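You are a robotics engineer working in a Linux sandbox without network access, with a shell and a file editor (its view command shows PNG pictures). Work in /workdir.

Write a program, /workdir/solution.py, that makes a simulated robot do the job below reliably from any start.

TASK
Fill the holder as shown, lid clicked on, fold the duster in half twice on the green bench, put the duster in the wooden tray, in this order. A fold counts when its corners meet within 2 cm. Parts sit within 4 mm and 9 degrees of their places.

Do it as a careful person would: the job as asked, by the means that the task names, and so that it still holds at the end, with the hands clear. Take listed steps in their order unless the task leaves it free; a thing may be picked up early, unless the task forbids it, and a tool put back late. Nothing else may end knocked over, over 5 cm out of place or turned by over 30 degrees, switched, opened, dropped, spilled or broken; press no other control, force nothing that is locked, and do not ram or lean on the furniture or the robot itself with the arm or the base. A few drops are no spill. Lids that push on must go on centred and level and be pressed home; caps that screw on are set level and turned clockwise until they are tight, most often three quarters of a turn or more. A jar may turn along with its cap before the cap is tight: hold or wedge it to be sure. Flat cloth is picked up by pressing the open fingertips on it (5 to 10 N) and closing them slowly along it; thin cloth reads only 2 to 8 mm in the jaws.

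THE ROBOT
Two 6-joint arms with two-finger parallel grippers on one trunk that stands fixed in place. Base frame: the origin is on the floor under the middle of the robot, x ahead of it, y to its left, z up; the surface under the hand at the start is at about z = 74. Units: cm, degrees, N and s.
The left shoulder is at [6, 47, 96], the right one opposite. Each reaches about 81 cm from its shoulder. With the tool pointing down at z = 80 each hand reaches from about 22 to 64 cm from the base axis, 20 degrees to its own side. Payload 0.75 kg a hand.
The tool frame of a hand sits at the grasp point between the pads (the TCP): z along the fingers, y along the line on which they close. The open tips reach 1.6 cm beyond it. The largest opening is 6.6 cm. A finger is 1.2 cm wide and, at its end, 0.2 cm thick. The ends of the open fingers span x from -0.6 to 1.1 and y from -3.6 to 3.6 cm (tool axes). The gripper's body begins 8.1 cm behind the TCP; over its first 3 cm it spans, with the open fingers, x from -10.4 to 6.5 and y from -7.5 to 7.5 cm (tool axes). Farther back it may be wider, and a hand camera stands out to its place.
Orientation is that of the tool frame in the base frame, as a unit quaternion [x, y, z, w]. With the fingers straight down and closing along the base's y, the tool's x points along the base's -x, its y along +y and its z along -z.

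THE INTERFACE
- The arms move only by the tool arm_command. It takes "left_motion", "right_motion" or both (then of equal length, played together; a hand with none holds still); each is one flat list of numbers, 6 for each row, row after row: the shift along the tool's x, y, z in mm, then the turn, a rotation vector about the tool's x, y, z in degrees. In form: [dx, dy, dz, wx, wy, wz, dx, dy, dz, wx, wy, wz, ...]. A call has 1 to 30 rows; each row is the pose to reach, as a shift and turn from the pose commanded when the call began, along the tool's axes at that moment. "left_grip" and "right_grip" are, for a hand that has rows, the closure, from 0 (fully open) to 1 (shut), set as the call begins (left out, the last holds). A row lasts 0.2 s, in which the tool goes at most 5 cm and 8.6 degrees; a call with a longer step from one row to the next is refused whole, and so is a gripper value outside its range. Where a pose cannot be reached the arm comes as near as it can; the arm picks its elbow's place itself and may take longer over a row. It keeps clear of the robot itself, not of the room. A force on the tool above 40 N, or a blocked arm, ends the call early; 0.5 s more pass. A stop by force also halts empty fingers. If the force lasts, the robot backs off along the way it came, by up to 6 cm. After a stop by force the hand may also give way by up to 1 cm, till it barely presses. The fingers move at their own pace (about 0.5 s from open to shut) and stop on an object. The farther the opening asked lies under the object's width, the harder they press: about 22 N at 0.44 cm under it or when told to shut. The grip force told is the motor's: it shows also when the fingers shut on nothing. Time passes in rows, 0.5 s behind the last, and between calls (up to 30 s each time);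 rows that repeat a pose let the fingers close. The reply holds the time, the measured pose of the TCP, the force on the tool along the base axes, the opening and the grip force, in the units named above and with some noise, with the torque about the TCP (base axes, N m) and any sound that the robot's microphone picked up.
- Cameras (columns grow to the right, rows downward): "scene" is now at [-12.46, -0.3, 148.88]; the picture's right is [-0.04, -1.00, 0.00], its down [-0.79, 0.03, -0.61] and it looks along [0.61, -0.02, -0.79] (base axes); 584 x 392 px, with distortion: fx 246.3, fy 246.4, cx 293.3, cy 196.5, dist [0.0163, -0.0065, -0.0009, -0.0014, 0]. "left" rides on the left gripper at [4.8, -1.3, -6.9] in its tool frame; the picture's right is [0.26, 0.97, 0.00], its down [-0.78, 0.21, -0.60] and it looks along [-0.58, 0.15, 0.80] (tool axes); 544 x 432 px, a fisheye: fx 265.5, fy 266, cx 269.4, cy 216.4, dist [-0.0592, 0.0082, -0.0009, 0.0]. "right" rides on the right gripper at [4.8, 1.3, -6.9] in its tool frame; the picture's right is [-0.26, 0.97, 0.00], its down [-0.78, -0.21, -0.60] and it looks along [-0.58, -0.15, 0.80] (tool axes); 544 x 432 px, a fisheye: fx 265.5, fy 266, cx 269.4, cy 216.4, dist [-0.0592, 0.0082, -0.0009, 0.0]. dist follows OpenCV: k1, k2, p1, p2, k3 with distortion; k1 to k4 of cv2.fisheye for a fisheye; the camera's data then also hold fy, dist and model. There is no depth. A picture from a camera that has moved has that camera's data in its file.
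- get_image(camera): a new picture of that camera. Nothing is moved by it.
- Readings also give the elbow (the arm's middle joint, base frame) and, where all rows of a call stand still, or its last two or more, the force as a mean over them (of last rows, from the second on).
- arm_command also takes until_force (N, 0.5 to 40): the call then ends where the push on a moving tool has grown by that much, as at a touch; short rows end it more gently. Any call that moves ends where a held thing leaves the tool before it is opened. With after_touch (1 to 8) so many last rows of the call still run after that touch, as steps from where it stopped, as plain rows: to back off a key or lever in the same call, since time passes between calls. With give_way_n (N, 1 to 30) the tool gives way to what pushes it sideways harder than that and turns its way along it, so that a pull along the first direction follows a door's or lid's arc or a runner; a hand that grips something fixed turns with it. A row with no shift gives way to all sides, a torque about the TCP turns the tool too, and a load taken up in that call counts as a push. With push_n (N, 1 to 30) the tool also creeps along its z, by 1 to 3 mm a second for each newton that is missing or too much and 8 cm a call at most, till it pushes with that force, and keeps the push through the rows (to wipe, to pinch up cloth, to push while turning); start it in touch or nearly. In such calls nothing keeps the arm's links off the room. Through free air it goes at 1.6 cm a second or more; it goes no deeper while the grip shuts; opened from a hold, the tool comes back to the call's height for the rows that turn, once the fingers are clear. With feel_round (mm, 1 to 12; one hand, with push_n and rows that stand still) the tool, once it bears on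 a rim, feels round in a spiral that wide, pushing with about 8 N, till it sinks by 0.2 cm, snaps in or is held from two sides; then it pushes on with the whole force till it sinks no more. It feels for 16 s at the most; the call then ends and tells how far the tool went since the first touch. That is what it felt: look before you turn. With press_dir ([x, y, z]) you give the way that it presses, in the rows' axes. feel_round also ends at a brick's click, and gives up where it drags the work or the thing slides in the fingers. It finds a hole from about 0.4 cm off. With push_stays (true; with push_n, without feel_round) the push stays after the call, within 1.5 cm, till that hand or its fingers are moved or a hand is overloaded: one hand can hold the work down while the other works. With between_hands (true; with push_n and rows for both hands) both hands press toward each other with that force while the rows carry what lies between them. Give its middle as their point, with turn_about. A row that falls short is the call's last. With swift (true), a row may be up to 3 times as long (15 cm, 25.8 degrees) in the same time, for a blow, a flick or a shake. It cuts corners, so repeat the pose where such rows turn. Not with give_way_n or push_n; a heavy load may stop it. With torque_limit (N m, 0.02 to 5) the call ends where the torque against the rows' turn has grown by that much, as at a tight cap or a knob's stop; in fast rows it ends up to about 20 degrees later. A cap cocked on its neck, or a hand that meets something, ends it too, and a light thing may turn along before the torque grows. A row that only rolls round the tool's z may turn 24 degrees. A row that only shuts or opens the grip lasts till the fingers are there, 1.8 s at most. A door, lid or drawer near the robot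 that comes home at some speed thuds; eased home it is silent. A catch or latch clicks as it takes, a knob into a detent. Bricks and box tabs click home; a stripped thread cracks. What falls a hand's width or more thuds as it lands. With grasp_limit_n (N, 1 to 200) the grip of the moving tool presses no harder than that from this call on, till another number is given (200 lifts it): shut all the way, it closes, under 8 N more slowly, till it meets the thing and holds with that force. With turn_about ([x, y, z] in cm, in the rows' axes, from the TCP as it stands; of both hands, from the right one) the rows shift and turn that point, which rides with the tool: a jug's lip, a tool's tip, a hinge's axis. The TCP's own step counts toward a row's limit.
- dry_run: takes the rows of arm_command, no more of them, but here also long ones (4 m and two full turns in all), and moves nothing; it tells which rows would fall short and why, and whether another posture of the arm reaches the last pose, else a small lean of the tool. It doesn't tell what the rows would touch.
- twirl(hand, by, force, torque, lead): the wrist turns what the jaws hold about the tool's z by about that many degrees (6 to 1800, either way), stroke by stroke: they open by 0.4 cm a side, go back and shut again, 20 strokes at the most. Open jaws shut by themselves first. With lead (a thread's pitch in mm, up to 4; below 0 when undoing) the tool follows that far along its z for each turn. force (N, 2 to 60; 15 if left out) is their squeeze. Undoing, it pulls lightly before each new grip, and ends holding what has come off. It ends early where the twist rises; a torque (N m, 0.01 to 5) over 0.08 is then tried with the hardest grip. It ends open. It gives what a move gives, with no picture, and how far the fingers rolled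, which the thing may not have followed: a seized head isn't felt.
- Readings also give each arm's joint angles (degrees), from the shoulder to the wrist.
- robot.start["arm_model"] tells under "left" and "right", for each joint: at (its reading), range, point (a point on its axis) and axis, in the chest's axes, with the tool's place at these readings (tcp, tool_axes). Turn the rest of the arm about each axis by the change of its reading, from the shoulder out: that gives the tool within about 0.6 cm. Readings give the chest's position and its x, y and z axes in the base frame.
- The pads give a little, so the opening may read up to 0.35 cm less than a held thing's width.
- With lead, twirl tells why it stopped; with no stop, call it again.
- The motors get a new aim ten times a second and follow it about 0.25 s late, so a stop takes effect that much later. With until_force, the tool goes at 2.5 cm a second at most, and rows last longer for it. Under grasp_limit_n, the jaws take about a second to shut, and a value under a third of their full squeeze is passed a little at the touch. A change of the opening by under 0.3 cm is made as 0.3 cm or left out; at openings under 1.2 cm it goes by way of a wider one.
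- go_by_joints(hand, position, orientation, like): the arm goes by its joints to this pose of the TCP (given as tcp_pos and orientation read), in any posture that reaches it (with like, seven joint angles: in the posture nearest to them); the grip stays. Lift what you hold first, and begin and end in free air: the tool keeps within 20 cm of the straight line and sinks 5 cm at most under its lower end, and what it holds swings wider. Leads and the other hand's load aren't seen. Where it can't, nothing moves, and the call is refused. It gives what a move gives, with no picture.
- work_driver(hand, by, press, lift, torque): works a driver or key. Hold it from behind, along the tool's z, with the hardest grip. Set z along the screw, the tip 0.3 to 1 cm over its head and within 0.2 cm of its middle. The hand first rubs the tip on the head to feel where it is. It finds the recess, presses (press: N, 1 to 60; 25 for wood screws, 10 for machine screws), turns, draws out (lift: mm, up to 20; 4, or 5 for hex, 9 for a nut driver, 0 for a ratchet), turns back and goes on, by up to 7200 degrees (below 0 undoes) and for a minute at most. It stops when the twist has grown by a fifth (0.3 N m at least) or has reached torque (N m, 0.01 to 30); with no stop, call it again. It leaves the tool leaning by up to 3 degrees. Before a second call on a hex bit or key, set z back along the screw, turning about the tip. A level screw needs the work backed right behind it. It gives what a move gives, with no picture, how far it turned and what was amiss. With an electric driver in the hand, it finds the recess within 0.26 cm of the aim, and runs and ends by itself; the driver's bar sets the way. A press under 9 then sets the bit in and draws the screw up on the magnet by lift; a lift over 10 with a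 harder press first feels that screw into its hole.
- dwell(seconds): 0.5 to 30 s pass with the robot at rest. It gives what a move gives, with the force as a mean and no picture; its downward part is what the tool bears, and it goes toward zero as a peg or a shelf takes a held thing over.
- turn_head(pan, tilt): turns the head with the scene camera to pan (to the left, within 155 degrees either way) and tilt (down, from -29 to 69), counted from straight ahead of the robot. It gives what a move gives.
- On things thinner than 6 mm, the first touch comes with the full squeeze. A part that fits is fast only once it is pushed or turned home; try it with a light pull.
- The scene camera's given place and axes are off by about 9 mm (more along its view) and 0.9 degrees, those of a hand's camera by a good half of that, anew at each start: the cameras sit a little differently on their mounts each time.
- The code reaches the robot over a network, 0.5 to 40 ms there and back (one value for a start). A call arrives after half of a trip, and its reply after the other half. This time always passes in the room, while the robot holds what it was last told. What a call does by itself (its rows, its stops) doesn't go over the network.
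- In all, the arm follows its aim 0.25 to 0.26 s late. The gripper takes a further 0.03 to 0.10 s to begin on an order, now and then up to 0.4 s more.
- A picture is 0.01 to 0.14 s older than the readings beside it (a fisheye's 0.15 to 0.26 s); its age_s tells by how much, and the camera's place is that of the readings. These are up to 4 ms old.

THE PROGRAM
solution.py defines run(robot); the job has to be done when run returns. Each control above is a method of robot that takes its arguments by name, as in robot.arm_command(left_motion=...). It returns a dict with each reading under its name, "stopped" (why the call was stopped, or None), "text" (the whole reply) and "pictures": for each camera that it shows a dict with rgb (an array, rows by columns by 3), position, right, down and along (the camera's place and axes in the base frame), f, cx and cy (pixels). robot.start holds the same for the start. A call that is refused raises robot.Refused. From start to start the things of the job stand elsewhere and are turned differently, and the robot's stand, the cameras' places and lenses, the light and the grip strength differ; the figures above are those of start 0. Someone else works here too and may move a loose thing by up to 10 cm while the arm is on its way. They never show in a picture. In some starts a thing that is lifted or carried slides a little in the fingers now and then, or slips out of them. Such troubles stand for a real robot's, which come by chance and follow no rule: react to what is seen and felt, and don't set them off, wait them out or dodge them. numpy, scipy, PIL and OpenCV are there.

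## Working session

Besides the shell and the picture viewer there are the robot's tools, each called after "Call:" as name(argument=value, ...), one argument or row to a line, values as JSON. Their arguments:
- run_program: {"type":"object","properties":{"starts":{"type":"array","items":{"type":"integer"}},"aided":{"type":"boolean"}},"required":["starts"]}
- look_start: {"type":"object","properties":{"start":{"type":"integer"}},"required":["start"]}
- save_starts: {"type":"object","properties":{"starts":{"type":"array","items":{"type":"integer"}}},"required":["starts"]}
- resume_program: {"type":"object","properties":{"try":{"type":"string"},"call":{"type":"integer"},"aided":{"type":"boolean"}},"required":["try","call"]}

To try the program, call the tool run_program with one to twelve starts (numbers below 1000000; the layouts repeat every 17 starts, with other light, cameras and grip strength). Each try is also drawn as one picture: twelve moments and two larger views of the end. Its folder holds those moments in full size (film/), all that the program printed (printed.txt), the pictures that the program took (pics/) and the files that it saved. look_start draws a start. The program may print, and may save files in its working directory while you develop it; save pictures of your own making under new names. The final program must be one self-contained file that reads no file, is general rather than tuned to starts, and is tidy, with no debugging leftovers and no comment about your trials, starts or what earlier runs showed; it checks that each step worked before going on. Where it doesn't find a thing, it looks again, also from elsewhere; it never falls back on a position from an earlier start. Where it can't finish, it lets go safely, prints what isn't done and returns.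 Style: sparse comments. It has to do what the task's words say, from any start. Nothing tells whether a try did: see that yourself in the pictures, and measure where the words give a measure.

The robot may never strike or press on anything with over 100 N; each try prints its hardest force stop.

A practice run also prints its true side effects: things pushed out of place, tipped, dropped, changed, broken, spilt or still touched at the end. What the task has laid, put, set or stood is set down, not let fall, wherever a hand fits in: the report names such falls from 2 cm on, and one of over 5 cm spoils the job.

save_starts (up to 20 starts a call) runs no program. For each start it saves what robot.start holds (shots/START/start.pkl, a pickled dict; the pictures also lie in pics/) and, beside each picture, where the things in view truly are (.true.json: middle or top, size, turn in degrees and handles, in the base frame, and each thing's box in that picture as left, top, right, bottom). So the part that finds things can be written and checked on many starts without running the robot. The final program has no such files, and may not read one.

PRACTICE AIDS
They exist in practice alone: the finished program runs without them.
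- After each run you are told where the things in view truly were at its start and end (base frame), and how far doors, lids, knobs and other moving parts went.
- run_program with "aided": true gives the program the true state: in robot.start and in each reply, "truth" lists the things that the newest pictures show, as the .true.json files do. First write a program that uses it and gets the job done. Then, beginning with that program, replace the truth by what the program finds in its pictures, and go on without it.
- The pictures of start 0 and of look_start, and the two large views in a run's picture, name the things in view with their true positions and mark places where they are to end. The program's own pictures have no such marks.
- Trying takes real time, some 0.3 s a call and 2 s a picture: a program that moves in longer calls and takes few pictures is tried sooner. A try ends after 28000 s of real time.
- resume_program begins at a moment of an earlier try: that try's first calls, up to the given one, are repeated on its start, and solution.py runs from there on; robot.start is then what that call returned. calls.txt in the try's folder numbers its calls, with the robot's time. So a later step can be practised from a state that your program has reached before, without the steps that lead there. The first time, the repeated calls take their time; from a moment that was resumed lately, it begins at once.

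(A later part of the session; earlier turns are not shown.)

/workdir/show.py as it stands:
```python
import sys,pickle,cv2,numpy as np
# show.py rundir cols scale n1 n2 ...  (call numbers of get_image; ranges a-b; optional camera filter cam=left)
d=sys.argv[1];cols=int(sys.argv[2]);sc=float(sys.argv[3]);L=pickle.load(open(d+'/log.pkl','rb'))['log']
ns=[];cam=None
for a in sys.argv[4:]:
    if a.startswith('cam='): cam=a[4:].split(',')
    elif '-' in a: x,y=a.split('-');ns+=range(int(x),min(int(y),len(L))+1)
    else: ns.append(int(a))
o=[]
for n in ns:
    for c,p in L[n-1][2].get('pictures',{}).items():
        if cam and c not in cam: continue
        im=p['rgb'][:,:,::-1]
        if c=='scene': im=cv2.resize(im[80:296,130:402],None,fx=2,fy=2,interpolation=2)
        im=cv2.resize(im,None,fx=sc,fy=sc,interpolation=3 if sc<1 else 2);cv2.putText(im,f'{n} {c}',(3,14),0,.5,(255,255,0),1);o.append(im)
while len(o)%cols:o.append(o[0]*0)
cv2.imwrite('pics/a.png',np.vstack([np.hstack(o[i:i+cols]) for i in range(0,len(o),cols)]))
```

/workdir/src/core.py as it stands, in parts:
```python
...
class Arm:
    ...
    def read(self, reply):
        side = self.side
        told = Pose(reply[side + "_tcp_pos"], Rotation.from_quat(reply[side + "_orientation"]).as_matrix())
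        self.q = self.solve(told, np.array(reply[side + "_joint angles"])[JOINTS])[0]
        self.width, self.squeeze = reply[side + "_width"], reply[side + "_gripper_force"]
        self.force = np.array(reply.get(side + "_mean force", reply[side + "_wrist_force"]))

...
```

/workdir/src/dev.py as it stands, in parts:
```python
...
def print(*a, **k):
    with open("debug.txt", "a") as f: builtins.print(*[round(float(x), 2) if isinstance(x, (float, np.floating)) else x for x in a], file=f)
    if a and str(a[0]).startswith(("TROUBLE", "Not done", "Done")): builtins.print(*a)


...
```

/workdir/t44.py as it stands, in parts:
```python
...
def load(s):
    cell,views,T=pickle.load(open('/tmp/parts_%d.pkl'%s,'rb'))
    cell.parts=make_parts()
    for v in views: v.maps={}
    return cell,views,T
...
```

```bash
cd /workdir; cat > t91.py <<'E'
import sys,glob,re,numpy as np,pickle
num=lambda l:[float(x) for x in re.findall(r'-?\d+\.?\d*',l)]
def corners(L,n):
    for t in L[n-1][2].get('truth') or []:
        if t['name']=='duster': return np.array(t['own_corners'])
for a in sys.argv[1:]:
  for d in sorted(glob.glob('/workdir/runs/%s_*'%a),key=lambda d:int(d.split('start')[1])):
    try: T=open(d+'/debug.txt').read().split('\n'); L=pickle.load(open(d+'/log.pkl','rb'))['log']
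    except: continue
    f1=[l for l in T if 'outline' in l and 'c1-2' in l and abs(num(l.split('c0')[1])[0])<8]
    res=[l for l in T if 'outline' in l and 'ALL' in l]; heel=[l for l in T if ' heel' in l]
    pin=[l for l in T if 'pinched' in l and 'c1-2' in l and abs(num(l.split('c0')[1])[0])<8]
    if not(f1 and pin and res): continue
    n1=int(pin[0].split()[0]); n0=max(int(l.split()[0]) for l in f1 if int(l.split()[0])<n1)
    A,B=corners(L,n0),corners(L,n1)
    # last picture before the pinch
    m=max(n for n in range(n0,n1-2) if L[n-1][0]=='get_image' and corners(L,n) is not None); P=corners(L,m)
    D=(B-P)[:,1]; pre=(P-A)
    print(d[-11:].replace('_start','_').lstrip('s/').ljust(7),'n%d'%len(heel),'pre %.1f'%np.abs(pre).max(),'low d %5.2f take %.1f'%((D[3]+D[2])/2,D[2]-D[3]),'up d %5.2f take %.1f'%((D[0]+D[1])/2,D[1]-D[0]),'off %.2f'%((A[0,1]+A[1,1]-A[2,1]-A[3,1])/2),'|',res[0].split(' x ')[1])
E
python t91.py 118 120 121 122 123 129
```

```text
118_3   n1 pre 0.4 low d  0.45 take 4.5 up d  0.30 take 4.4 off 0.70 | 1.3 1.4 -0.2 y 1.0 0.4 0 ALL 1.8
118_4   n1 pre 0.4 low d  0.20 take 4.2 up d  0.05 take 3.9 off 0.75 | 0.2 0.1 -0.2 y 0.8 1.0 1.3 ALL 1.3
118_8   n1 pre 0.7 low d  0.10 take 4.0 up d -0.05 take 4.1 off 0.70 | 0.2 -0.3 0 y 0.4 -1.1 0.1 ALL 1.6
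118_9   n1 pre 0.5 low d  0.25 take 4.1 up d  0.45 take 4.1 off 0.95 | -1.6 1.3 0 y -1.9 -0.9 -0.8 ALL 3.1
118_12  n1 pre 0.6 low d  0.10 take 4.0 up d -0.10 take 4.6 off 0.80 | 0.6 -0.1 -0.9 y 1.0 0 0 ALL 1.8
118_13  n1 pre 0.5 low d  0.45 take 3.9 up d  0.40 take 3.6 off 0.80 | -0.1 -0.9 -0.4 y -0.2 -1.1 0.7 ALL 1.9
118_34  n1 pre 0.5 low d  0.40 take 4.0 up d  0.05 take 4.1 off 0.75 | 0.1 -1.0 -0.5 y 0.7 -0.5 0.9 ALL 1.7
118_36  n1 pre 0.5 low d  0.35 take 4.1 up d  0.45 take 3.9 off 0.70 | 0.5 4.6 3.5 y 1.1 3.6 2.7 ALL 5.8
118_38  n1 pre 0.9 low d  0.25 take 4.3 up d  0.10 take 3.6 off 0.55 | 0.5 0.3 -0.1 y 1.1 -0.3 0.6 ALL 1.4
118_42  n1 pre 0.8 low d  0.40 take 4.2 up d  0.15 take 3.9 off 0.65 | 0.1 0.2 -0.2 y 1.2 -0.8 -0.7 ALL 2.0
120_0   n1 pre 0.0 low d  0.50 take 4.0 up d  0.20 take 3.4 off 0.80 | 3.4 -1.0 0 y -0.5 -0.4 2.0 ALL 4.4
120_2   n4 pre 0.1 low d  0.45 take 4.1 up d  0.15 take 3.9 off 0.95 | 0 -0.7 -0.7 y 1.2 2.7 2.6 ALL 2.8
120_3   n1 pre 0.0 low d  0.20 take 4.0 up d  0.00 take 4.0 off 0.80 | 1.5 -0.2 -0.3 y -0.6 -1.2 0.3 ALL 2.0
120_4   n3 pre 0.2 low d  0.30 take 4.2 up d  0.05 take 3.5 off 0.65 | 0.1 -0.6 0 y -1.6 -0.4 1.7 ALL 3.3
120_8   n1 pre 0.2 low d  0.25 take 3.7 up d  0.00 take 3.4 off 0.70 | 0.3 0.4 -0.3 y 1.1 0.6 0 ALL 1.3
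120_9   n2 pre 0.1 low d  0.25 take 3.9 up d  0.00 take 4.0 off 0.70 | 0.7 0.8 0.3 y 0.7 3.1 4.1 ALL 4.1
120_12  n2 pre 0.2 low d  0.20 take 3.8 up d  0.05 take 3.9 off 0.75 | 1.3 0.4 -0.5 y 1.9 0.7 0.1 ALL 2.5
120_13  n2 pre 0.1 low d  0.30 take 4.0 up d  0.30 take 3.8 off 0.65 | 0.1 0.1 -0.1 y 0.8 -0.5 -0.1 ALL 1.3
120_34  n4 pre 0.3 low d  2.65 take 4.7 up d  2.20 take 4.2 off 0.70 | -0.6 2.4 3.9 y -1.8 1.9 3.9 ALL 7.3
120_38  n2 pre 0.2 low d  0.15 take 3.7 up d  0.30 take 3.8 off 0.65 | 0.3 -0.1 -0.1 y 1.2 0.7 1.4 ALL 1.4
120_42  n1 pre 0.0 low d  0.25 take 4.3 up d  0.20 take 4.0 off 0.70 | 0.3 0.3 0 y -0.5 1.4 2.1 ALL 2.6
121_0   n2 pre 0.4 low d  0.20 take 3.8 up d -0.15 take 3.7 off 0.85 | 0.2 0.4 -0.2 y 0.9 1.3 0.6 ALL 1.4
121_2   n1 pre 0.1 low d  0.20 take 4.2 up d -0.00 take 3.8 off 0.95 | 0.6 0.6 -0.1 y 1.4 0.1 0 ALL 1.6
121_4   n1 pre 0.1 low d  0.40 take 4.4 up d  0.25 take 4.1 off 0.80 | 0.4 0.5 -0.2 y 1.1 0.1 -0.5 ALL 1.7
121_8   n4 pre 0.1 low d  0.50 take 4.2 up d  0.40 take 3.6 off 0.65 | 11.1 7.3 -0.5 y 15.3 12.7 2.4 ALL 18.9
121_9   n1 pre 0.0 low d  0.10 take 4.2 up d -0.10 take 4.4 off 0.95 | 0 0.2 -0.2 y 0.2 -0.4 -0.4 ALL 0.7
121_12  n1 pre 0.1 low d  0.10 take 4.2 up d -0.10 take 4.0 off 0.80 | 0.9 0.2 0 y 1.2 0.4 -0.1 ALL 1.6
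121_13  n2 pre 0.2 low d  0.25 take 4.1 up d  0.30 take 4.0 off 0.80 | 0.1 0.4 -0.4 y 0.5 1.5 1.5 ALL 1.6
121_34  n2 pre 0.1 low d  0.35 take 4.1 up d  0.25 take 4.5 off 0.55 | 0.7 0.9 0 y 1.2 1.0 1.4 ALL 1.4
121_36  n3 pre 0.1 low d  0.15 take 4.1 up d  0.05 take 3.7 off 0.80 | -0.4 -2.5 -4.4 y -0.2 -1.5 -2.9 ALL 5.3
121_38  n1 pre 0.1 low d  0.50 take 4.2 up d  0.40 take 3.6 off 0.65 | 0.2 -0.3 0.2 y -1.0 -0.1 1.4 ALL 2.4
121_42  n1 pre 0.0 low d  0.30 take 4.0 up d  0.35 take 3.9 off 0.75 | 0.5 0.1 -0.4 y 1.2 -0.3 -0.7 ALL 2.1
122_0   n2 pre 0.1 low d  0.30 take 4.0 up d -0.15 take 4.3 off 0.75 | 0.2 2.3 0.1 y 0.1 0.4 0.6 ALL 2.4
122_2   n2 pre 0.2 low d  0.45 take 3.7 up d  0.35 take 4.1 off 0.75 | 0.3 0.8 0 y 1.4 1.3 0.2 ALL 1.5
122_3   n2 pre 0.1 low d  0.35 take 4.1 up d  0.35 take 4.7 off 0.75 | 0.5 -1.6 -0.7 y 0.9 -1.1 0.4 ALL 2.9
122_4   n1 pre 0.0 low d  0.05 take 4.1 up d  0.10 take 4.0 off 0.75 | 0.5 0.5 -0.1 y 1.1 0.6 0.5 ALL 1.2
122_8   n1 pre 0.1 low d  0.05 take 4.1 up d  0.10 take 3.8 off 0.85 | 0.4 0.1 -0.4 y 0.8 1.2 1.8 ALL 1.8
122_9   n2 pre 0.1 low d -0.35 take 4.3 up d -0.30 take 4.4 off 0.90 | 1.0 -2.2 -3.4 y 1.1 0.1 0.5 ALL 4.4
122_12  n2 pre 0.2 low d  0.00 take 4.0 up d -0.00 take 3.8 off 0.75 | 1.0 1.1 0.3 y -0.3 2.0 2.2 ALL 2.6
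122_13  n1 pre 0.0 low d  0.20 take 4.2 up d  0.75 take 4.1 off 0.60 | 0.2 -0.9 -0.5 y 0.6 -1.0 0.6 ALL 2.0
122_34  n1 pre 0.1 low d  0.05 take 4.1 up d  0.10 take 4.2 off 0.70 | 0.8 0.9 -0.1 y 0.1 -1.5 -1.4 ALL 1.8
122_36  n2 pre 0.1 low d  0.10 take 4.2 up d  0.10 take 3.4 off 0.65 | 0.2 0.1 -0.2 y 0.3 2.7 2.7 ALL 2.7
122_38  n1 pre 0.0 low d  0.40 take 4.4 up d  0.30 take 4.0 off 0.70 | 0.3 0.3 -0.2 y 0.6 0 -0.2 ALL 1.0
122_42  n1 pre 0.1 low d  0.10 take 4.2 up d  0.20 take 4.0 off 0.70 | 0.2 -0.1 -0.2 y 0.7 0.8 1.3 ALL 1.3
123_0   n4 pre 0.1 low d  0.55 take 3.9 up d  0.45 take 4.3 off 0.65 | 0.2 0.5 0 y 0.4 -0.2 0.5 ALL 0.9
123_3   n2 pre 0.1 low d  0.65 take 6.5 up d  1.45 take 6.9 off 0.75 | -1.3 -1.2 -2.4 y -0.2 -0.5 -1.5 ALL 2.8
123_4   n2 pre 0.1 low d  0.20 take 4.0 up d  0.15 take 3.9 off 0.65 | 0.5 0.2 -0.1 y 0.5 -0.1 0.4 ALL 0.7
123_8   n1 pre 0.2 low d  0.45 take 4.1 up d  0.35 take 3.9 off 0.65 | 0 -0.1 -0.3 y 0.5 -1.5 -0.8 ALL 2.0
123_9   n1 pre 0.0 low d  0.45 take 4.3 up d  0.30 take 4.8 off 1.05 | 0.6 -0.3 -0.2 y 1.1 -0.7 0.3 ALL 2.0
123_12  n1 pre 0.1 low d -0.05 take 4.3 up d -0.15 take 4.1 off 0.80 | 0.8 0.3 0.1 y 1.4 1.0 0.7 ALL 1.6
123_34  n1 pre 0.1 low d  0.35 take 4.3 up d  0.30 take 4.0 off 0.55 | 0.3 -0.1 -0.2 y 0.1 0.1 0.6 ALL 0.7
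123_38  n1 pre 0.1 low d  0.10 take 4.4 up d  0.15 take 4.1 off 0.70 | 0.2 0 -0.2 y 0.8 0 0.3 ALL 0.9
123_42  n1 pre 0.0 low d  0.30 take 4.0 up d  0.15 take 3.9 off 0.80 | 0.1 0.2 -0.2 y 0.8 0.4 0.1 ALL 0.8
129_53  n2 pre 0.2 low d  0.60 take 6.4 up d  1.60 take 7.4 off 0.85 | 0.1 -0.6 -0.7 y 1.6 0.7 2.1 ALL 2.2
129_54  n1 pre 0.0 low d  0.10 take 4.4 up d  0.20 take 4.4 off 0.70 | 0.3 -0.5 -0.7 y 0.8 -0.3 -0.2 ALL 1.4
129_55  n1 pre 0.0 low d  0.15 take 4.1 up d  0.15 take 4.1 off 0.70 | 0.6 0.8 -0.2 y 1.2 0.6 -0.1 ALL 1.5
129_56  n1 pre 0.0 low d  0.20 take 4.2 up d  0.00 take 3.6 off 0.75 | 0.4 0.2 -0.3 y 1.2 -0.2 0.4 ALL 1.4
129_57  n1 pre 0.0 low d  0.25 take 4.3 up d  0.30 take 4.4 off 0.65 | 0.4 0.9 -0.1 y 1.0 1.9 1.8 ALL 2.1
129_62  n1 pre 0.2 low d -0.10 take 4.0 up d  0.05 take 2.9 off -1.05 | 0.1 -0.6 0 y -0.6 -2.6 0.5 ALL 3.2
129_63  n1 pre 0.1 low d  0.30 take 4.4 up d  0.15 take 3.9 off 0.70 | 0.5 0 -0.6 y 1.5 0.8 0.3 ALL 1.6
```

```bash
cd /workdir; for n in 101 102 103 105; do for d in runs/${n}_*; do echo $(basename $d) $(head -1 $d/debug.txt | cut -c1-60) $(grep "outline" $d/debug.txt | grep c1-2 | sed -n 2p | sed 's/.*c0/c0/') $(grep band $d/debug.txt | head -1 | sed 's/.*\] \[/[/') "|" $(grep outline $d/debug.txt | grep ALL | head -1 | sed 's/.* x / x /'); done; done; grep -n "t1\|s1" src/fold_103.py | head
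```

```text
101_start13 V {'ls': 0.15, 'rs': 0.3, 'wide': 5.5, 'stow': 0} c0 -0.3 0.7 c1-2 -0.3 0.7 c2 -0.1 -34.4 [1.24 1.54] | x 0.7 1.0 -0.1 y 2.1 1.1 0.1 ALL 2.2
101_start14 V {'ls': 0.15, 'rs': 0.3, 'wide': 5.5, 'stow': 0} c0 -0.4 0.7 c1-2 -0.2 0.6 c2 -0.2 -34.3 [1.24 1.54] | x 0.9 0.7 -0.1 y 1.4 0.8 0.3 ALL 1.7
101_start3 V {'ls': 0.15, 'rs': 0.3, 'wide': 5.5, 'stow': 0} c0 -0.6 0.7 c1-2 -0.3 0.6 c2 0 -34.3 [1.04 1.29] | x 1.0 0.3 -0.5 y 1.5 0.6 0.2 ALL 2.0
101_start37 V {'ls': 0.15, 'rs': 0.3, 'wide': 6.5, 'stow': 0} c0 -0.8 0.7 c1-2 -0.7 0.6 c2 -0.7 -34.3 [0.87 1.22] | x 0.6 0.3 -0.5 y 1.2 1.0 0.4 ALL 1.4
101_start4 V {'ls': 0.15, 'rs': 0.3, 'wide': 6.5, 'stow': 0} c0 -0.5 0.6 c1-2 -0.1 0.6 c2 -1.0 -34.3 [1.37 1.64] | x -1.5 -1.6 -0.6 y -1.8 -1.1 0.8 ALL 2.8
101_start42 V {'ls': 0.15, 'rs': 0.3, 'wide': 5.5, 'stow': 0} c0 -0.4 0.8 c1-2 -0.4 0.5 c2 0 -34.1 [1.05 1.35] | x 0.2 0.2 -0.2 y 1.0 -0.4 -0.3 ALL 1.4
101_start47 V {'ls': 0.15, 'rs': 0.3, 'wide': 6.5, 'stow': 0} c0 -0.5 0.7 c1-2 -0.2 0.5 c2 -0.2 -34.2 [1.18 1.48] | x -0.2 -1.0 -0.7 y 0.6 -1.8 -1.2 ALL 2.5
101_start8 V {'ls': 0.15, 'rs': 0.3, 'wide': 6.5, 'stow': 0} c0 -0.6 0.6 c1-2 -0.2 0.5 c2 -1.5 -34.3 [1.24 1.47] | x -1.2 -2.0 -3.5 y -0.4 -1.3 -2.4 ALL 4.2
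102_start12 V {'s1': 0.3, 't1': 20, 'stow': 0} c0 -0.6 1.0 c1-2 -0.6 0.9 c2 0.2 -34.4 [1.1 1.47] | x 0.1 -1.1 -1.5 y 1.0 0.4 -0.3 ALL 2.1
102_start13 V {'t1': 30, 'stow': 0} c0 -0.3 0.6 c1-2 0 0.5 c2 0.2 -34.3 [1.45 1.62] | x 0.4 1.1 -0.3 y 0.2 1.5 1.3 ALL 1.9
102_start14 V {'t1': 30, 'stow': 0} c0 -0.3 0.6 c1-2 0 0.6 c2 0.1 -34.4 [1.47 1.69] | x 0.6 0.6 -0.2 y 1.2 0.5 0.8 ALL 1.3
102_start3 V {'s1': 0.45, 'stow': 0} c0 -1.6 1.2 c1-2 -0.9 1.2 c2 -1.6 -34.2 [0.85 1.1 ] | x -0.7 -2.3 -3.4 y 1.5 0.5 0.6 ALL 3.5
102_start37 V {'s1': 0.3, 't1': 20, 'stow': 0} c0 -0.3 0.8 c1-2 -0.3 0.7 c2 -0.1 -34.3 [1.27 1.5 ] | x 0.6 0 -1.0 y 1.0 1.1 0.8 ALL 1.6
102_start38 V {'s1': 0.45, 'stow': 0} c0 -0.3 0.6 c1-2 0.9 0.7 c2 -0.5 -34.3 [1.55 1.86] | x -0.4 -0.7 -1.1 y 0.7 -0.1 1.2 ALL 1.6
102_start4 V {'t1': 30, 'stow': 0} c0 -0.2 0.7 c1-2 0 0.6 c2 -0.6 -34.3 [1.59 1.83] | x 0.3 0.4 -0.2 y 0.5 -0.3 0 ALL 0.9
102_start41 V {'s1': 0.3, 't1': 20, 'stow': 0} c0 -0.4 0.7 c1-2 -0.2 0.4 c2 0 -34.1 [1.22 1.41] | x 0.6 0.2 -0.3 y 1.1 4.5 4.0 ALL 4.5
102_start42 V {'s1': 0.3, 't1': 20, 'stow': 0} c0 -0.4 0.7 c1-2 -0.1 0.6 c2 -0.6 -34.3 [1.32 1.57] | x 0.9 1.5 -0.2 y 1.4 0.6 0.2 ALL 1.7
102_start47 V {'s1': 0.45, 'stow': 0} c0 -0.3 0.5 c1-2 0.9 0.8 c2 0.4 -34.3 [1.75 1.87] | x 0.4 0.3 -0.2 y 1.1 -1.1 0.3 ALL 2.2
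102_start8 V {'t1': 30, 'stow': 0} c0 -0.3 0.7 c1-2 -0.1 0.6 c2 -0.7 -34.3 [1.42 1.68] | x 0.5 0.5 0 y 0.7 -0.2 0.7 ALL 1.0
102_start9 V {'s1': 0.45, 'stow': 0} c0 0.2 1.1 c1-2 0.1 1.0 c2 3.2 -34.2 [1.44 1.76] | x 0.1 -0.5 -0.1 y -1.7 -1.2 0.9 ALL 2.6
103_start12 V {'rs': 0.15, 'rw': 5.4} c0 -0.2 0.9 c1-2 -0.4 0.9 c2 0.3 -34.4 [1.46 1.78] | x 2.8 -0.7 -0.1 y 1.4 -2.7 -0.5 ALL 5.4
103_start13 V {'rs': 0.1} c0 0 0.8 c1-2 -0.1 0.8 c2 1.0 -34.4 [1.55 1.87] | x 0.3 0.3 -0.1 y 0.8 0.1 0.6 ALL 0.9
103_start14 V {'rs': 0.1} c0 -0.3 0.6 c1-2 0 0.6 c2 0.4 -34.4 [1.39 1.71] | x 0.6 0.8 -0.2 y 1.3 0.2 0.1 ALL 1.5
103_start3 V {'rs': 0.1} c0 -0.3 0.8 c1-2 -0.4 0.7 c2 -0.5 -34.3 [1.15 1.44] | x 0.5 0.1 -0.6 y 1.0 0.7 0.2 ALL 1.4
103_start37 V {'rs': 0.15, 'rw': 5.4} c0 -0.3 0.8 c1-2 -0.5 0.8 c2 -0.5 -34.4 [1.18 1.51] | x 0.5 -0.1 -0.9 y 0.9 0.1 -0.8 ALL 2.2
103_start38 V {'rs': 0.15, 'rw': 5.4} c0 -0.4 0.7 c1-2 -0.1 0.6 c2 -0.8 -34.3 [1.49 1.75] | x -1.1 -1.3 -1.9 y -1.3 -0.2 0.3 ALL 1.9
103_start4 V {'rs': 0.1} c0 -0.2 0.8 c1-2 0 0.7 c2 -0.4 -34.3 [1.57 1.82] | x 0.2 -0.1 -0.3 y -0.4 -1.0 0.2 ALL 1.2
103_start41 V {'rs': 0.1} c0 -0.3 0.8 c1-2 -0.1 0.4 c2 0.4 -34.0 [1.17 1.36] | x 1.9 -1.8 -0.9 y 0.5 -4.2 0.3 ALL 6.0
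103_start42 V {'rs': 0.15, 'rw': 5.4} c0 -0.4 0.8 c1-2 -0.1 0.6 c2 -0.5 -34.2 [1.31 1.52] | x -1.1 -1.7 -3.6 y -0.1 -0.9 -2.2 ALL 4.2
103_start47 V {'rs': 0.15, 'rw': 5.4} c0 -0.3 0.6 c1-2 0 0.7 c2 -0.1 -34.4 [1.47 1.75] | x 0.4 1.4 -0.2 y 0.7 0.9 0.7 ALL 1.7
103_start8 V {'rs': 0.15, 'rw': 5.4} c0 -0.4 0.7 c1-2 -0.2 0.5 c2 -0.8 -34.2 [1.26 1.52] | x 0.2 0 -0.2 y 0.6 0.4 0.8 ALL 0.8
103_start9 V {'rs': 0.1} c0 -0.2 0.9 c1-2 -0.3 0.9 c2 -0.5 -34.4 [1.38 1.63] |
105_start0 V {'wide': 5.4, 'ls': 0.1} c0 -0.1 0.9 c1-2 -0.1 0.9 c2 -0.6 -34.4 [1.47 1.83] | x 0.5 0.8 0.1 y 0.3 1.1 1.9 ALL 1.9
105_start12 V {'wide': 5.4, 'ls': 0.1} c0 -0.3 0.9 c1-2 -0.2 0.8 c2 -0.4 -34.3 [1.48 1.78] | x 1.0 -0.5 -0.2 y 1.4 -1.6 0.5 ALL 3.4
105_start2 V {'wide': 5.4, 'ls': 0.1} |
105_start34 V {'wide': 5.4, 'ls': 0.1} c0 -0.4 0.7 c1-2 0 0.6 c2 -0.3 -34.3 [1.48 1.76] | x 0.4 1.3 -0.2 y 1.0 -0.4 -0.7 ALL 1.8
105_start35 V {'wide': 5.4, 'ls': 0.1} c0 -0.2 0.9 c1-2 -0.2 0.6 c2 0.1 -34.1 [1.3 1.49] | x 0.8 1.0 0.3 y 1.1 1.3 0.5 ALL 1.6
105_start36 V {'wide': 5.4, 'ls': 0.1} |
105_start37 V {'wide': 5.4, 'ls': 0.1} c0 -0.2 0.8 c1-2 -0.3 0.7 c2 -0.7 -34.3 [1.31 1.67] | x 0.5 0.2 -0.4 y 0.1 -0.8 -0.5 ALL 1.1
105_start38 V {'wide': 5.4, 'ls': 0.1} c0 -0.3 0.8 c1-2 -0.3 0.4 c2 -0.2 -34.1 [1.22 1.55] | x 0.3 0.2 0 y 1.3 0.5 1.2 ALL 1.3
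105_start42 V {'wide': 5.4, 'ls': 0.1} c0 -0.3 0.7 c1-2 -0.2 0.6 c2 -0.5 -34.3 [1.39 1.71] | x 0.9 0.6 -0.2 y 1.6 -0.6 -0.6 ALL 2.5
105_start44 V {'wide': 5.4, 'ls': 0.1} c0 0 0.7 c1-2 -0.1 0.7 c2 -1.1 -34.1 [1.57 1.78] | x -0.7 -0.4 -0.9 y 0 3.5 4.1 ALL 4.2
105_start7 V {'wide': 5.4, 'ls': 0.1} c0 -0.3 0.7 c1-2 -0.1 0.5 c2 0.3 -34.2 [1.38 1.61] | x 0.8 0.8 0.1 y 1.7 0.8 0.4 ALL 1.9
105_start9 V {'wide': 5.4, 'ls': 0.1} c0 -0.1 0.9 c1-2 0 0.9 c2 -0.8 -34.4 [1.56 1.81] | x 0.4 -0.4 0 y 0.3 0.1 2.1 ALL 2.1
11:V = dict(far=2.35, lean=25, bite=2.2, aside=-0.3, past=0.9, rw=4.5, spread=0.0, ls=0.15, rs=0.3, gap=0.21, wide=5.5, force=7.0, t1=30, s1=0.0)
279:        tools = {arm: fingertips(rim((INSET, side * V['s1'], 0)), hands[arm].R) for arm, rim, side in zip(self.arms, rims, (-1, 1))}
304:        tilts = np.outer([0.3, 0.7, 1, 1, 1], (V['t1'], V['t1']))
```

```bash
cd /workdir; for s in 53 54 55 56 57 62 63; do echo == $s; grep -h -A9 "outline area 1[0-9][0-9][0-9]" runs/129_start$s/debug.txt | grep -v "tray" | cut -c1-130 | tail -9; done; python show.py runs/129_start62 3 0.8 246-278
```

```text
== 53
297 outline area 1178 ext 34.1 33.8 c3 69.6 7.9 c0 -34.2 0.1 c1-2 -34.2 0.3 c2 0.4 -34.4
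plan [0. 0. 0.] [31.6 -5.5 74. ] [(-89, 18), (91, 0)]
  rim [53.12  7.37] ends 2 0.08
  rim [ 53.15 -26.88] ends 2 0.31
   bear 0 [ 0.16 -0.02  0.32] tilt -0.01 F [-0.36  0.31  9.77]
   bear 0 [0.02 0.02 0.09] tilt -0.13 F [-0.37 -0.07  5.59]
312 pinched c3 67.8 7.6 c0 -29.9 0.6 c1-2 -30 0.6 c2 0.2 -34.4 w 0.23 0.2
316 hanging c3 25.5 11.5 c0 -0.1 1.2 c1-2 -0.7 0.6 c2 1.2 -33.6 w 0.23 0.2
328 outline area 615 ext 17.1 34.3 c3 30.9 11.7 c0 -0.1 0.9 c1-2 -0.1 0.8 c2 0.2 -34.3
== 54
250 outline area 1185 ext 33.5 34.1 c3 54.8 20 c0 -34.0 -2.6 c1-2 -34.1 -2.6 c2 3.3 -34.2
plan [0. 0. 0.] [30.1 -4.  74. ] [(-85, 0), (95, 0)]
  rim [38.12 18.19] ends 2 0.16
  rim [ 41.28 -15.87] ends 2 0.14
   bear 0 [ 0.07 -0.01  0.16] tilt 0.07 F [-0.04  0.06  6.43]
   bear 0 [ 0.05 -0.08  0.14] tilt -0.12 F [-0.82 -1.43  7.47]
264 pinched c3 52.6 19.9 c0 -29.6 -2.2 c1-2 -29.9 -2.2 c2 3.4 -34.2 w 0.2 0.23
267 hanging c3 21.5 13.3 c0 -0.3 0.7 c1-2 -0.3 0.6 c2 -0.5 -34.3 w 0.2 0.23
279 outline area 623 ext 17.3 34.5 c3 29.3 13.3 c0 -0.4 0.7 c1-2 -0.4 0.7 c2 -0.1 -34.4
== 55
230 outline area 1192 ext 34.2 34.0 c3 60.7 10.7 c0 -34.0 1.7 c1-2 -34.2 1.6 c2 -0.8 -34.3
plan [0. 0. 0.] [30.85 -5.5  74.  ] [(-92, 0), (88, 0)]
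  rim [44.01 11.06] ends 2 0.29
  rim [ 42.91 -23.09] ends 2 0.31
   bear 1 [-0.06  0.02  0.2 ] tilt -0.04 F [-0.24 -0.03  6.88]
   bear 2 [-0.02 -0.05  0.05] tilt 0.16 F [-0.41 -0.22  6.55]
249 pinched c3 58.4 10.9 c0 -29.6 1.4 c1-2 -29.8 1.4 c2 -0.8 -34.3 w 0.2 0.22
253 hanging c3 21.1 11.5 c0 -0.1 0.8 c1-2 -0.4 0.5 c2 -0.1 -34.1 w 0.2 0.22
265 outline area 620 ext 16.9 34.3 c3 30.2 11.8 c0 -0.3 0.7 c1-2 -0.1 0.7 c2 -0.3 -34.4
== 56
255 outline area 1178 ext 34.1 33.6 c3 66.5 -2.2 c0 -34.2 1.5 c1-2 -34.1 1.5 c2 -0.9 -34.3
plan [0. 0. 0.] [31.6 -5.5 74. ] [(88, -38), (88, 0)]
  rim [49.59 -1.95] ends 2 0.05
  rim [ 48.68 -36.14] ends 2 0.12
   bear 1 [ 0.11 -0.03  0.5 ] tilt 0.05 F [1.2  0.19 8.05]
   bear 0 [-0.01 -0.1   0.1 ] tilt 0.19 F [-0.3  -0.4   7.08]
273 pinched c3 64.5 -2.2 c0 -30 1.6 c1-2 -30.1 1.6 c2 -1.1 -34.4 w 0.19 0.19
277 hanging c3 26.5 11.7 c0 -0.5 0.7 c1-2 -0.3 0.7 c2 -0.2 -34.3 w 0.19 0.19
290 outline area 610 ext 16.8 34.3 c3 30.5 11.6 c0 -0.2 0.8 c1-2 -0.2 0.7 c2 0.5 -34.3
== 57
269 outline area 1179 ext 33.7 34.1 c3 66.8 12.0 c0 -34.1 2.3 c1-2 -34.1 2.3 c2 -1.7 -34.3
plan [0. 0. 0.] [30.85 -5.5  74.  ] [(-94, 0), (86, 0)]
  rim [49.94 12.59] ends 2 0.17
  rim [ 48.17 -21.46] ends 2 0.11
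   bear 1 [-0.13  0.14  0.2 ] tilt -0.19 F [-2.07  1.65  6.16]
   bear 0 [0.   0.09 0.23] tilt 0.01 F [-0.69 -0.51  7.57]
287 pinched c3 64.5 12.1 c0 -29.7 2.1 c1-2 -29.6 2.0 c2 -1.6 -34.3 w 0.2 0.15
291 hanging c3 21.8 11.5 c0 -0.4 0.7 c1-2 -0.2 0.7 c2 -0.8 -34.3 w 0.2 0.15
303 outline area 614 ext 17.0 34.1 c3 30.3 11.7 c0 -0.2 0.7 c1-2 0 0.6 c2 -0.3 -34.3
== 62
246 outline area 1188 ext 34.3 33.8 c3 59.1 19.1 c0 -34.2 1.1 c1-2 -34.1 1.1 c2 -0.5 -34.3
plan [0. 0. 0.] [30.85 -5.5  74.  ] [(-92, 0), (88, 0)]
  rim [42.12 19.11] ends 2 0.1
  rim [ 39.76 -15.35] ends 2 2.19
   bear 0 [-0.1   0.07  0.21] tilt -0.22 F [ 0.01 -0.03  9.22]
   bear 0 [ 0.06 -0.04  0.16] tilt -0.16 F [0.89 0.71 8.71]
263 pinched c3 56.6 19.3 c0 -29.6 0.8 c1-2 -29.8 0.7 c2 0 -34.3 w 0.19 0.24
266 hanging c3 21.0 12.6 c0 0 -0.8 c1-2 -1.0 -1.0 c2 1.1 -34.0 w 0.19 0.22
278 outline area 656 ext 17.9 33.6 c3 30.9 12.8 c0 -0.7 -1.1 c1-2 3.6 -1.0 c2 -2.0 -34.3
== 63
218 outline area 1169 ext 34.1 33.5 c3 57.2 15.8 c0 -34.0 1.7 c1-2 -34.2 1.6 c2 -0.8 -34.3
plan [0. 0. 0.] [30.85 -5.5  74.  ] [(-93, 0), (87, 0)]
  rim [40.8  15.45] ends 2 0.14
  rim [ 39.2 -18.9] ends 2 0.07
   bear 0 [-0.01  0.08  0.23] tilt 0.07 F [ 0.21 -0.6   5.57]
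   bear 0 [-0.05 -0.04  0.12] tilt -0.02 F [0.78 0.32 4.28]
235 pinched c3 55.0 15.9 c0 -29.6 1.6 c1-2 -29.9 1.5 c2 -0.9 -34.3 w 0.2 0.2
238 hanging c3 21.8 12.2 c0 -0.7 0.8 c1-2 -0.8 0.7 c2 -0.2 -34.3 w 0.2 0.2
250 outline area 611 ext 17.4 34.3 c3 29.9 12.3 c0 -0.4 0.7 c1-2 -0.3 0.7 c2 0.5 -34.4
```

View /workdir/pics/a.png

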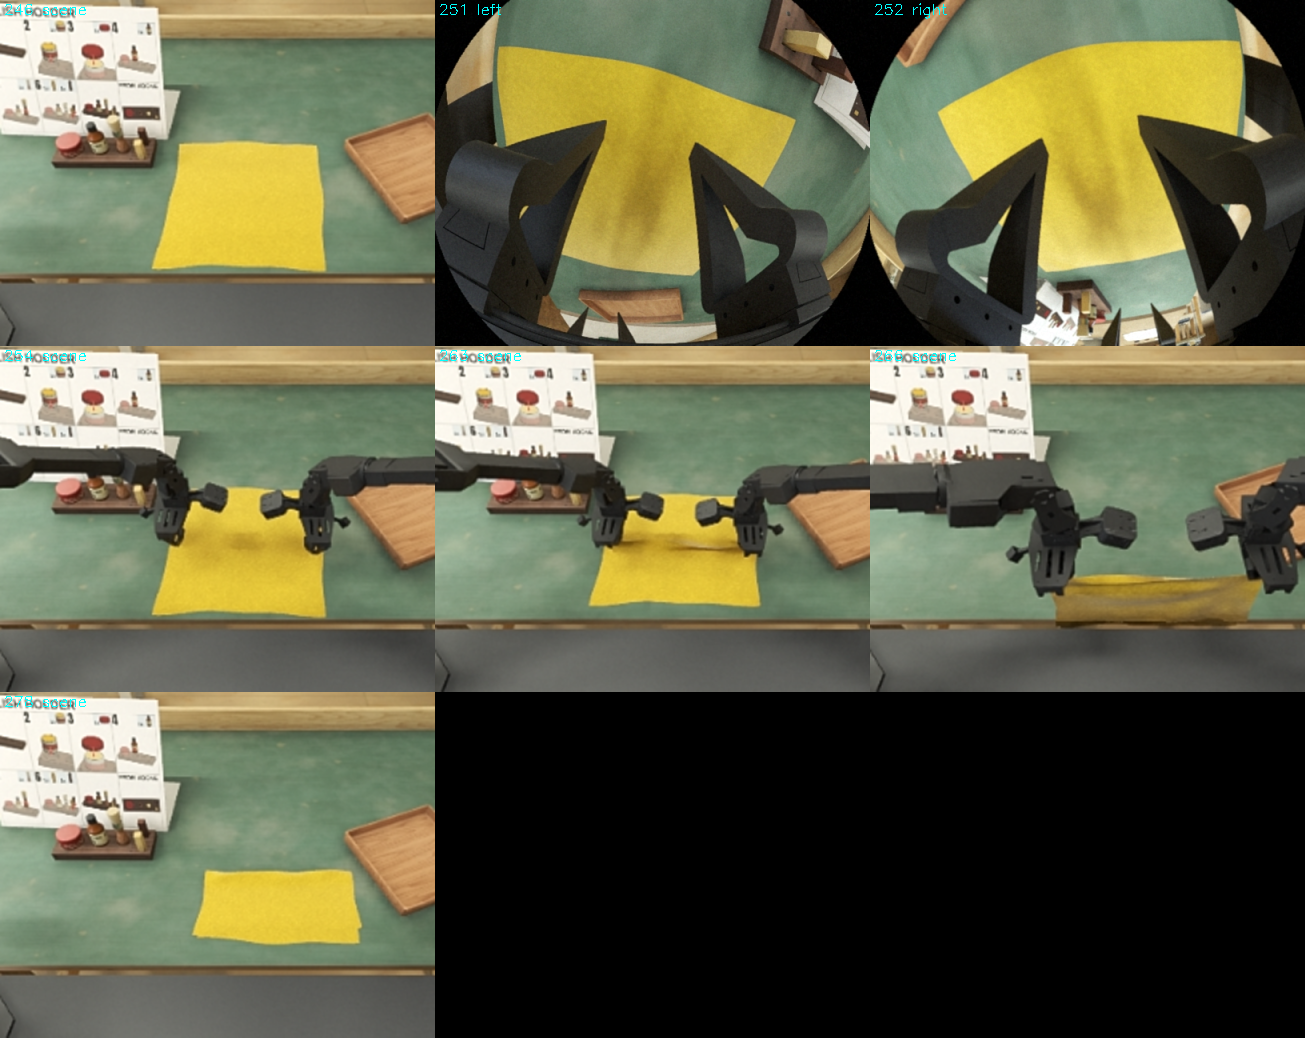

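```bash
cd /workdir; for d in runs/12[0-3]_* runs/129_*; do echo $(basename $d) $(grep " rim \[" $d/debug.txt | awk '{print $(NF-1)":"$NF}' | tr '\n' ' ') "|" $(grep outline $d/debug.txt | grep ALL | head -1 | sed 's/.*ALL//'); done; cat lib2.py
```

```text
120_start0 2:0.98 2:0.42 2:1.89 2:0.16 | 4.4
120_start12 2:0.27 2:0.07 2:1.35 2:0.03 | 2.5
120_start13 2:0.51 2:0.53 2:0.07 2:1.13 | 1.3
120_start2 2:0.16 2:0.18 2:0.78 2:0.61 2:1.37 2:2.28 | 2.8
120_start3 2:0.53 2:0.16 2:1.68 2:0.18 | 2.0
120_start34 2:0.19 2:0.6 2:1.17 2:0.83 | 7.3
120_start36 2:0.01 2:0.32 2:0.14 2:0.3 2:0.68 2:0.45 |
120_start38 2:0.26 2:0.18 2:1.22 2:0.15 | 1.4
120_start4 2:0.14 2:0.25 2:1.29 2:0.4 | 3.3
120_start42 2:0.22 2:0.49 2:0.26 2:0.97 | 2.6
120_start8 2:0.23 2:0.65 2:0.26 2:1.11 | 1.3
120_start9 2:0.54 2:0.53 2:0.03 2:0.55 | 4.1
121_start0 2:0.87 2:0.39 2:1.67 2:0.03 | 1.4
121_start12 2:0.26 2:0.01 2:1.11 2:0.02 | 1.6
121_start13 2:0.51 2:0.64 2:0.18 2:0.57 | 1.6
121_start2 2:0.13 2:0.2 2:0.79 2:0.94 | 1.6
121_start3 2:0.33 2:0.12 2:1.42 2:0.17 |
121_start34 2:0.17 2:0.72 2:0.7 2:1.2 | 1.4
121_start36 2:0.53 2:0.8 2:0.04 2:1.2 2:1.06 2:2.05 | 5.3
121_start38 2:0.3 2:0.06 2:1.29 2:0.22 | 2.4
121_start4 2:0.39 2:0.07 2:1.49 2:0.06 | 1.7
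121_start42 2:0.35 2:0.67 2:0.27 2:0.98 | 2.1
121_start8 2:0.48 2:0.88 2:0.14 2:1.24 2:2.0 2:2.41 | 18.9
121_start9 2:0.32 2:0.31 2:0.6 2:0.15 | 0.7
122_start0 2:0.82 2:0.3 2:1.61 2:0.04 | 2.4
122_start12 2:0.08 2:0.24 2:0.87 2:0.38 | 2.6
122_start13 2:0.52 2:0.53 2:0.08 2:0.57 | 2.0
122_start2 2:0.17 2:0.18 2:0.54 2:0.56 | 1.5
122_start3 2:0.37 2:0.08 2:1.31 2:0.0 | 2.9
122_start34 2:0.27 2:0.97 2:0.66 2:1.34 | 1.8
122_start36 2:0.48 2:0.82 2:0.2 2:1.08 | 2.7
122_start38 2:0.43 2:0.06 2:1.28 2:0.1 | 1.0
122_start4 2:0.26 2:0.11 2:1.35 2:0.02 | 1.2
122_start42 2:0.22 2:0.58 2:0.4 2:0.79 | 1.3
122_start8 2:0.48 2:0.9 2:0.14 2:1.05 | 1.8
122_start9 2:0.31 2:0.32 2:0.59 2:0.41 | 4.4
123_start0 2:0.8 2:0.28 2:1.53 2:0.1 | 0.9
123_start12 2:0.28 2:0.01 2:1.24 2:0.02 | 1.6
123_start13 2:0.38 2:0.59 |
123_start3 2:0.04 2:0.39 2:0.95 2:0.05 | 2.8
123_start34 2:0.29 2:0.53 2:0.91 2:0.97 | 0.7
123_start38 2:0.41 2:0.11 2:1.48 2:0.01 | 0.9
123_start4 2:0.27 2:0.06 2:1.24 2:0.13 | 0.7
123_start42 2:0.34 2:0.71 2:0.29 2:0.84 | 0.8
123_start8 2:0.09 2:0.4 2:0.5 2:0.75 | 2.0
123_start9 2:0.17 2:0.16 2:0.84 2:0.21 | 2.0
129_start52 |
129_start53 2:0.08 2:0.31 2:0.42 2:0.71 | 2.2
129_start54 2:0.16 2:0.14 2:1.29 2:0.19 | 1.4
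129_start55 2:0.29 2:0.31 2:1.39 2:0.36 | 1.5
129_start56 2:0.05 2:0.12 2:0.88 2:0.24 | 1.4
129_start57 2:0.17 2:0.11 2:1.12 2:0.26 | 2.1
129_start58 |
129_start59 |
129_start60 |
129_start61 |
129_start62 2:0.1 2:2.19 2:0.49 2:0.98 | 3.2
129_start63 2:0.14 2:0.07 2:0.79 2:0.01 | 1.6
import os
os.environ['MODS']='core vision survey cell fill cloth fold'
exec(open('/workdir/lib.py').read())
def SNAP(*a): pass
def DESC(h): return ''
def cell_of(d):
    R=Replay(d); S=pickle.load(open(d+'/log.pkl','rb'))['state']
    if S is None: S=pickle.load(open(d+'/filled.pkl','rb'))
    now=R.start; R.start=S['start']; cell=Cell(R); R.start=now
    cell.survey=Survey(cell.rig.arms); cell.survey.x=S['x']
    for a,(o,e,lag) in zip(cell.rig.arms,S['arms']): a.offsets,a.eye,a.lag=o,Pose(*e),lag
    for b,p in zip((cell.holder,cell.tray,cell.leaflet,*cell.parts),S['bodies']): b.pose=p and Pose(*p)
    return cell
def looks(cell):
    """call numbers of left/right picture pairs taken before a pinch"""
    L=cell.robot.log
    cam=lambda i: L[i][1].get('camera') if i<len(L) else None
    return [i+1 for i in range(len(L)) if cam(i)=='left' and cam(i+1)=='right' and L[i-1][1].get('grasp_limit_n') is None]
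```

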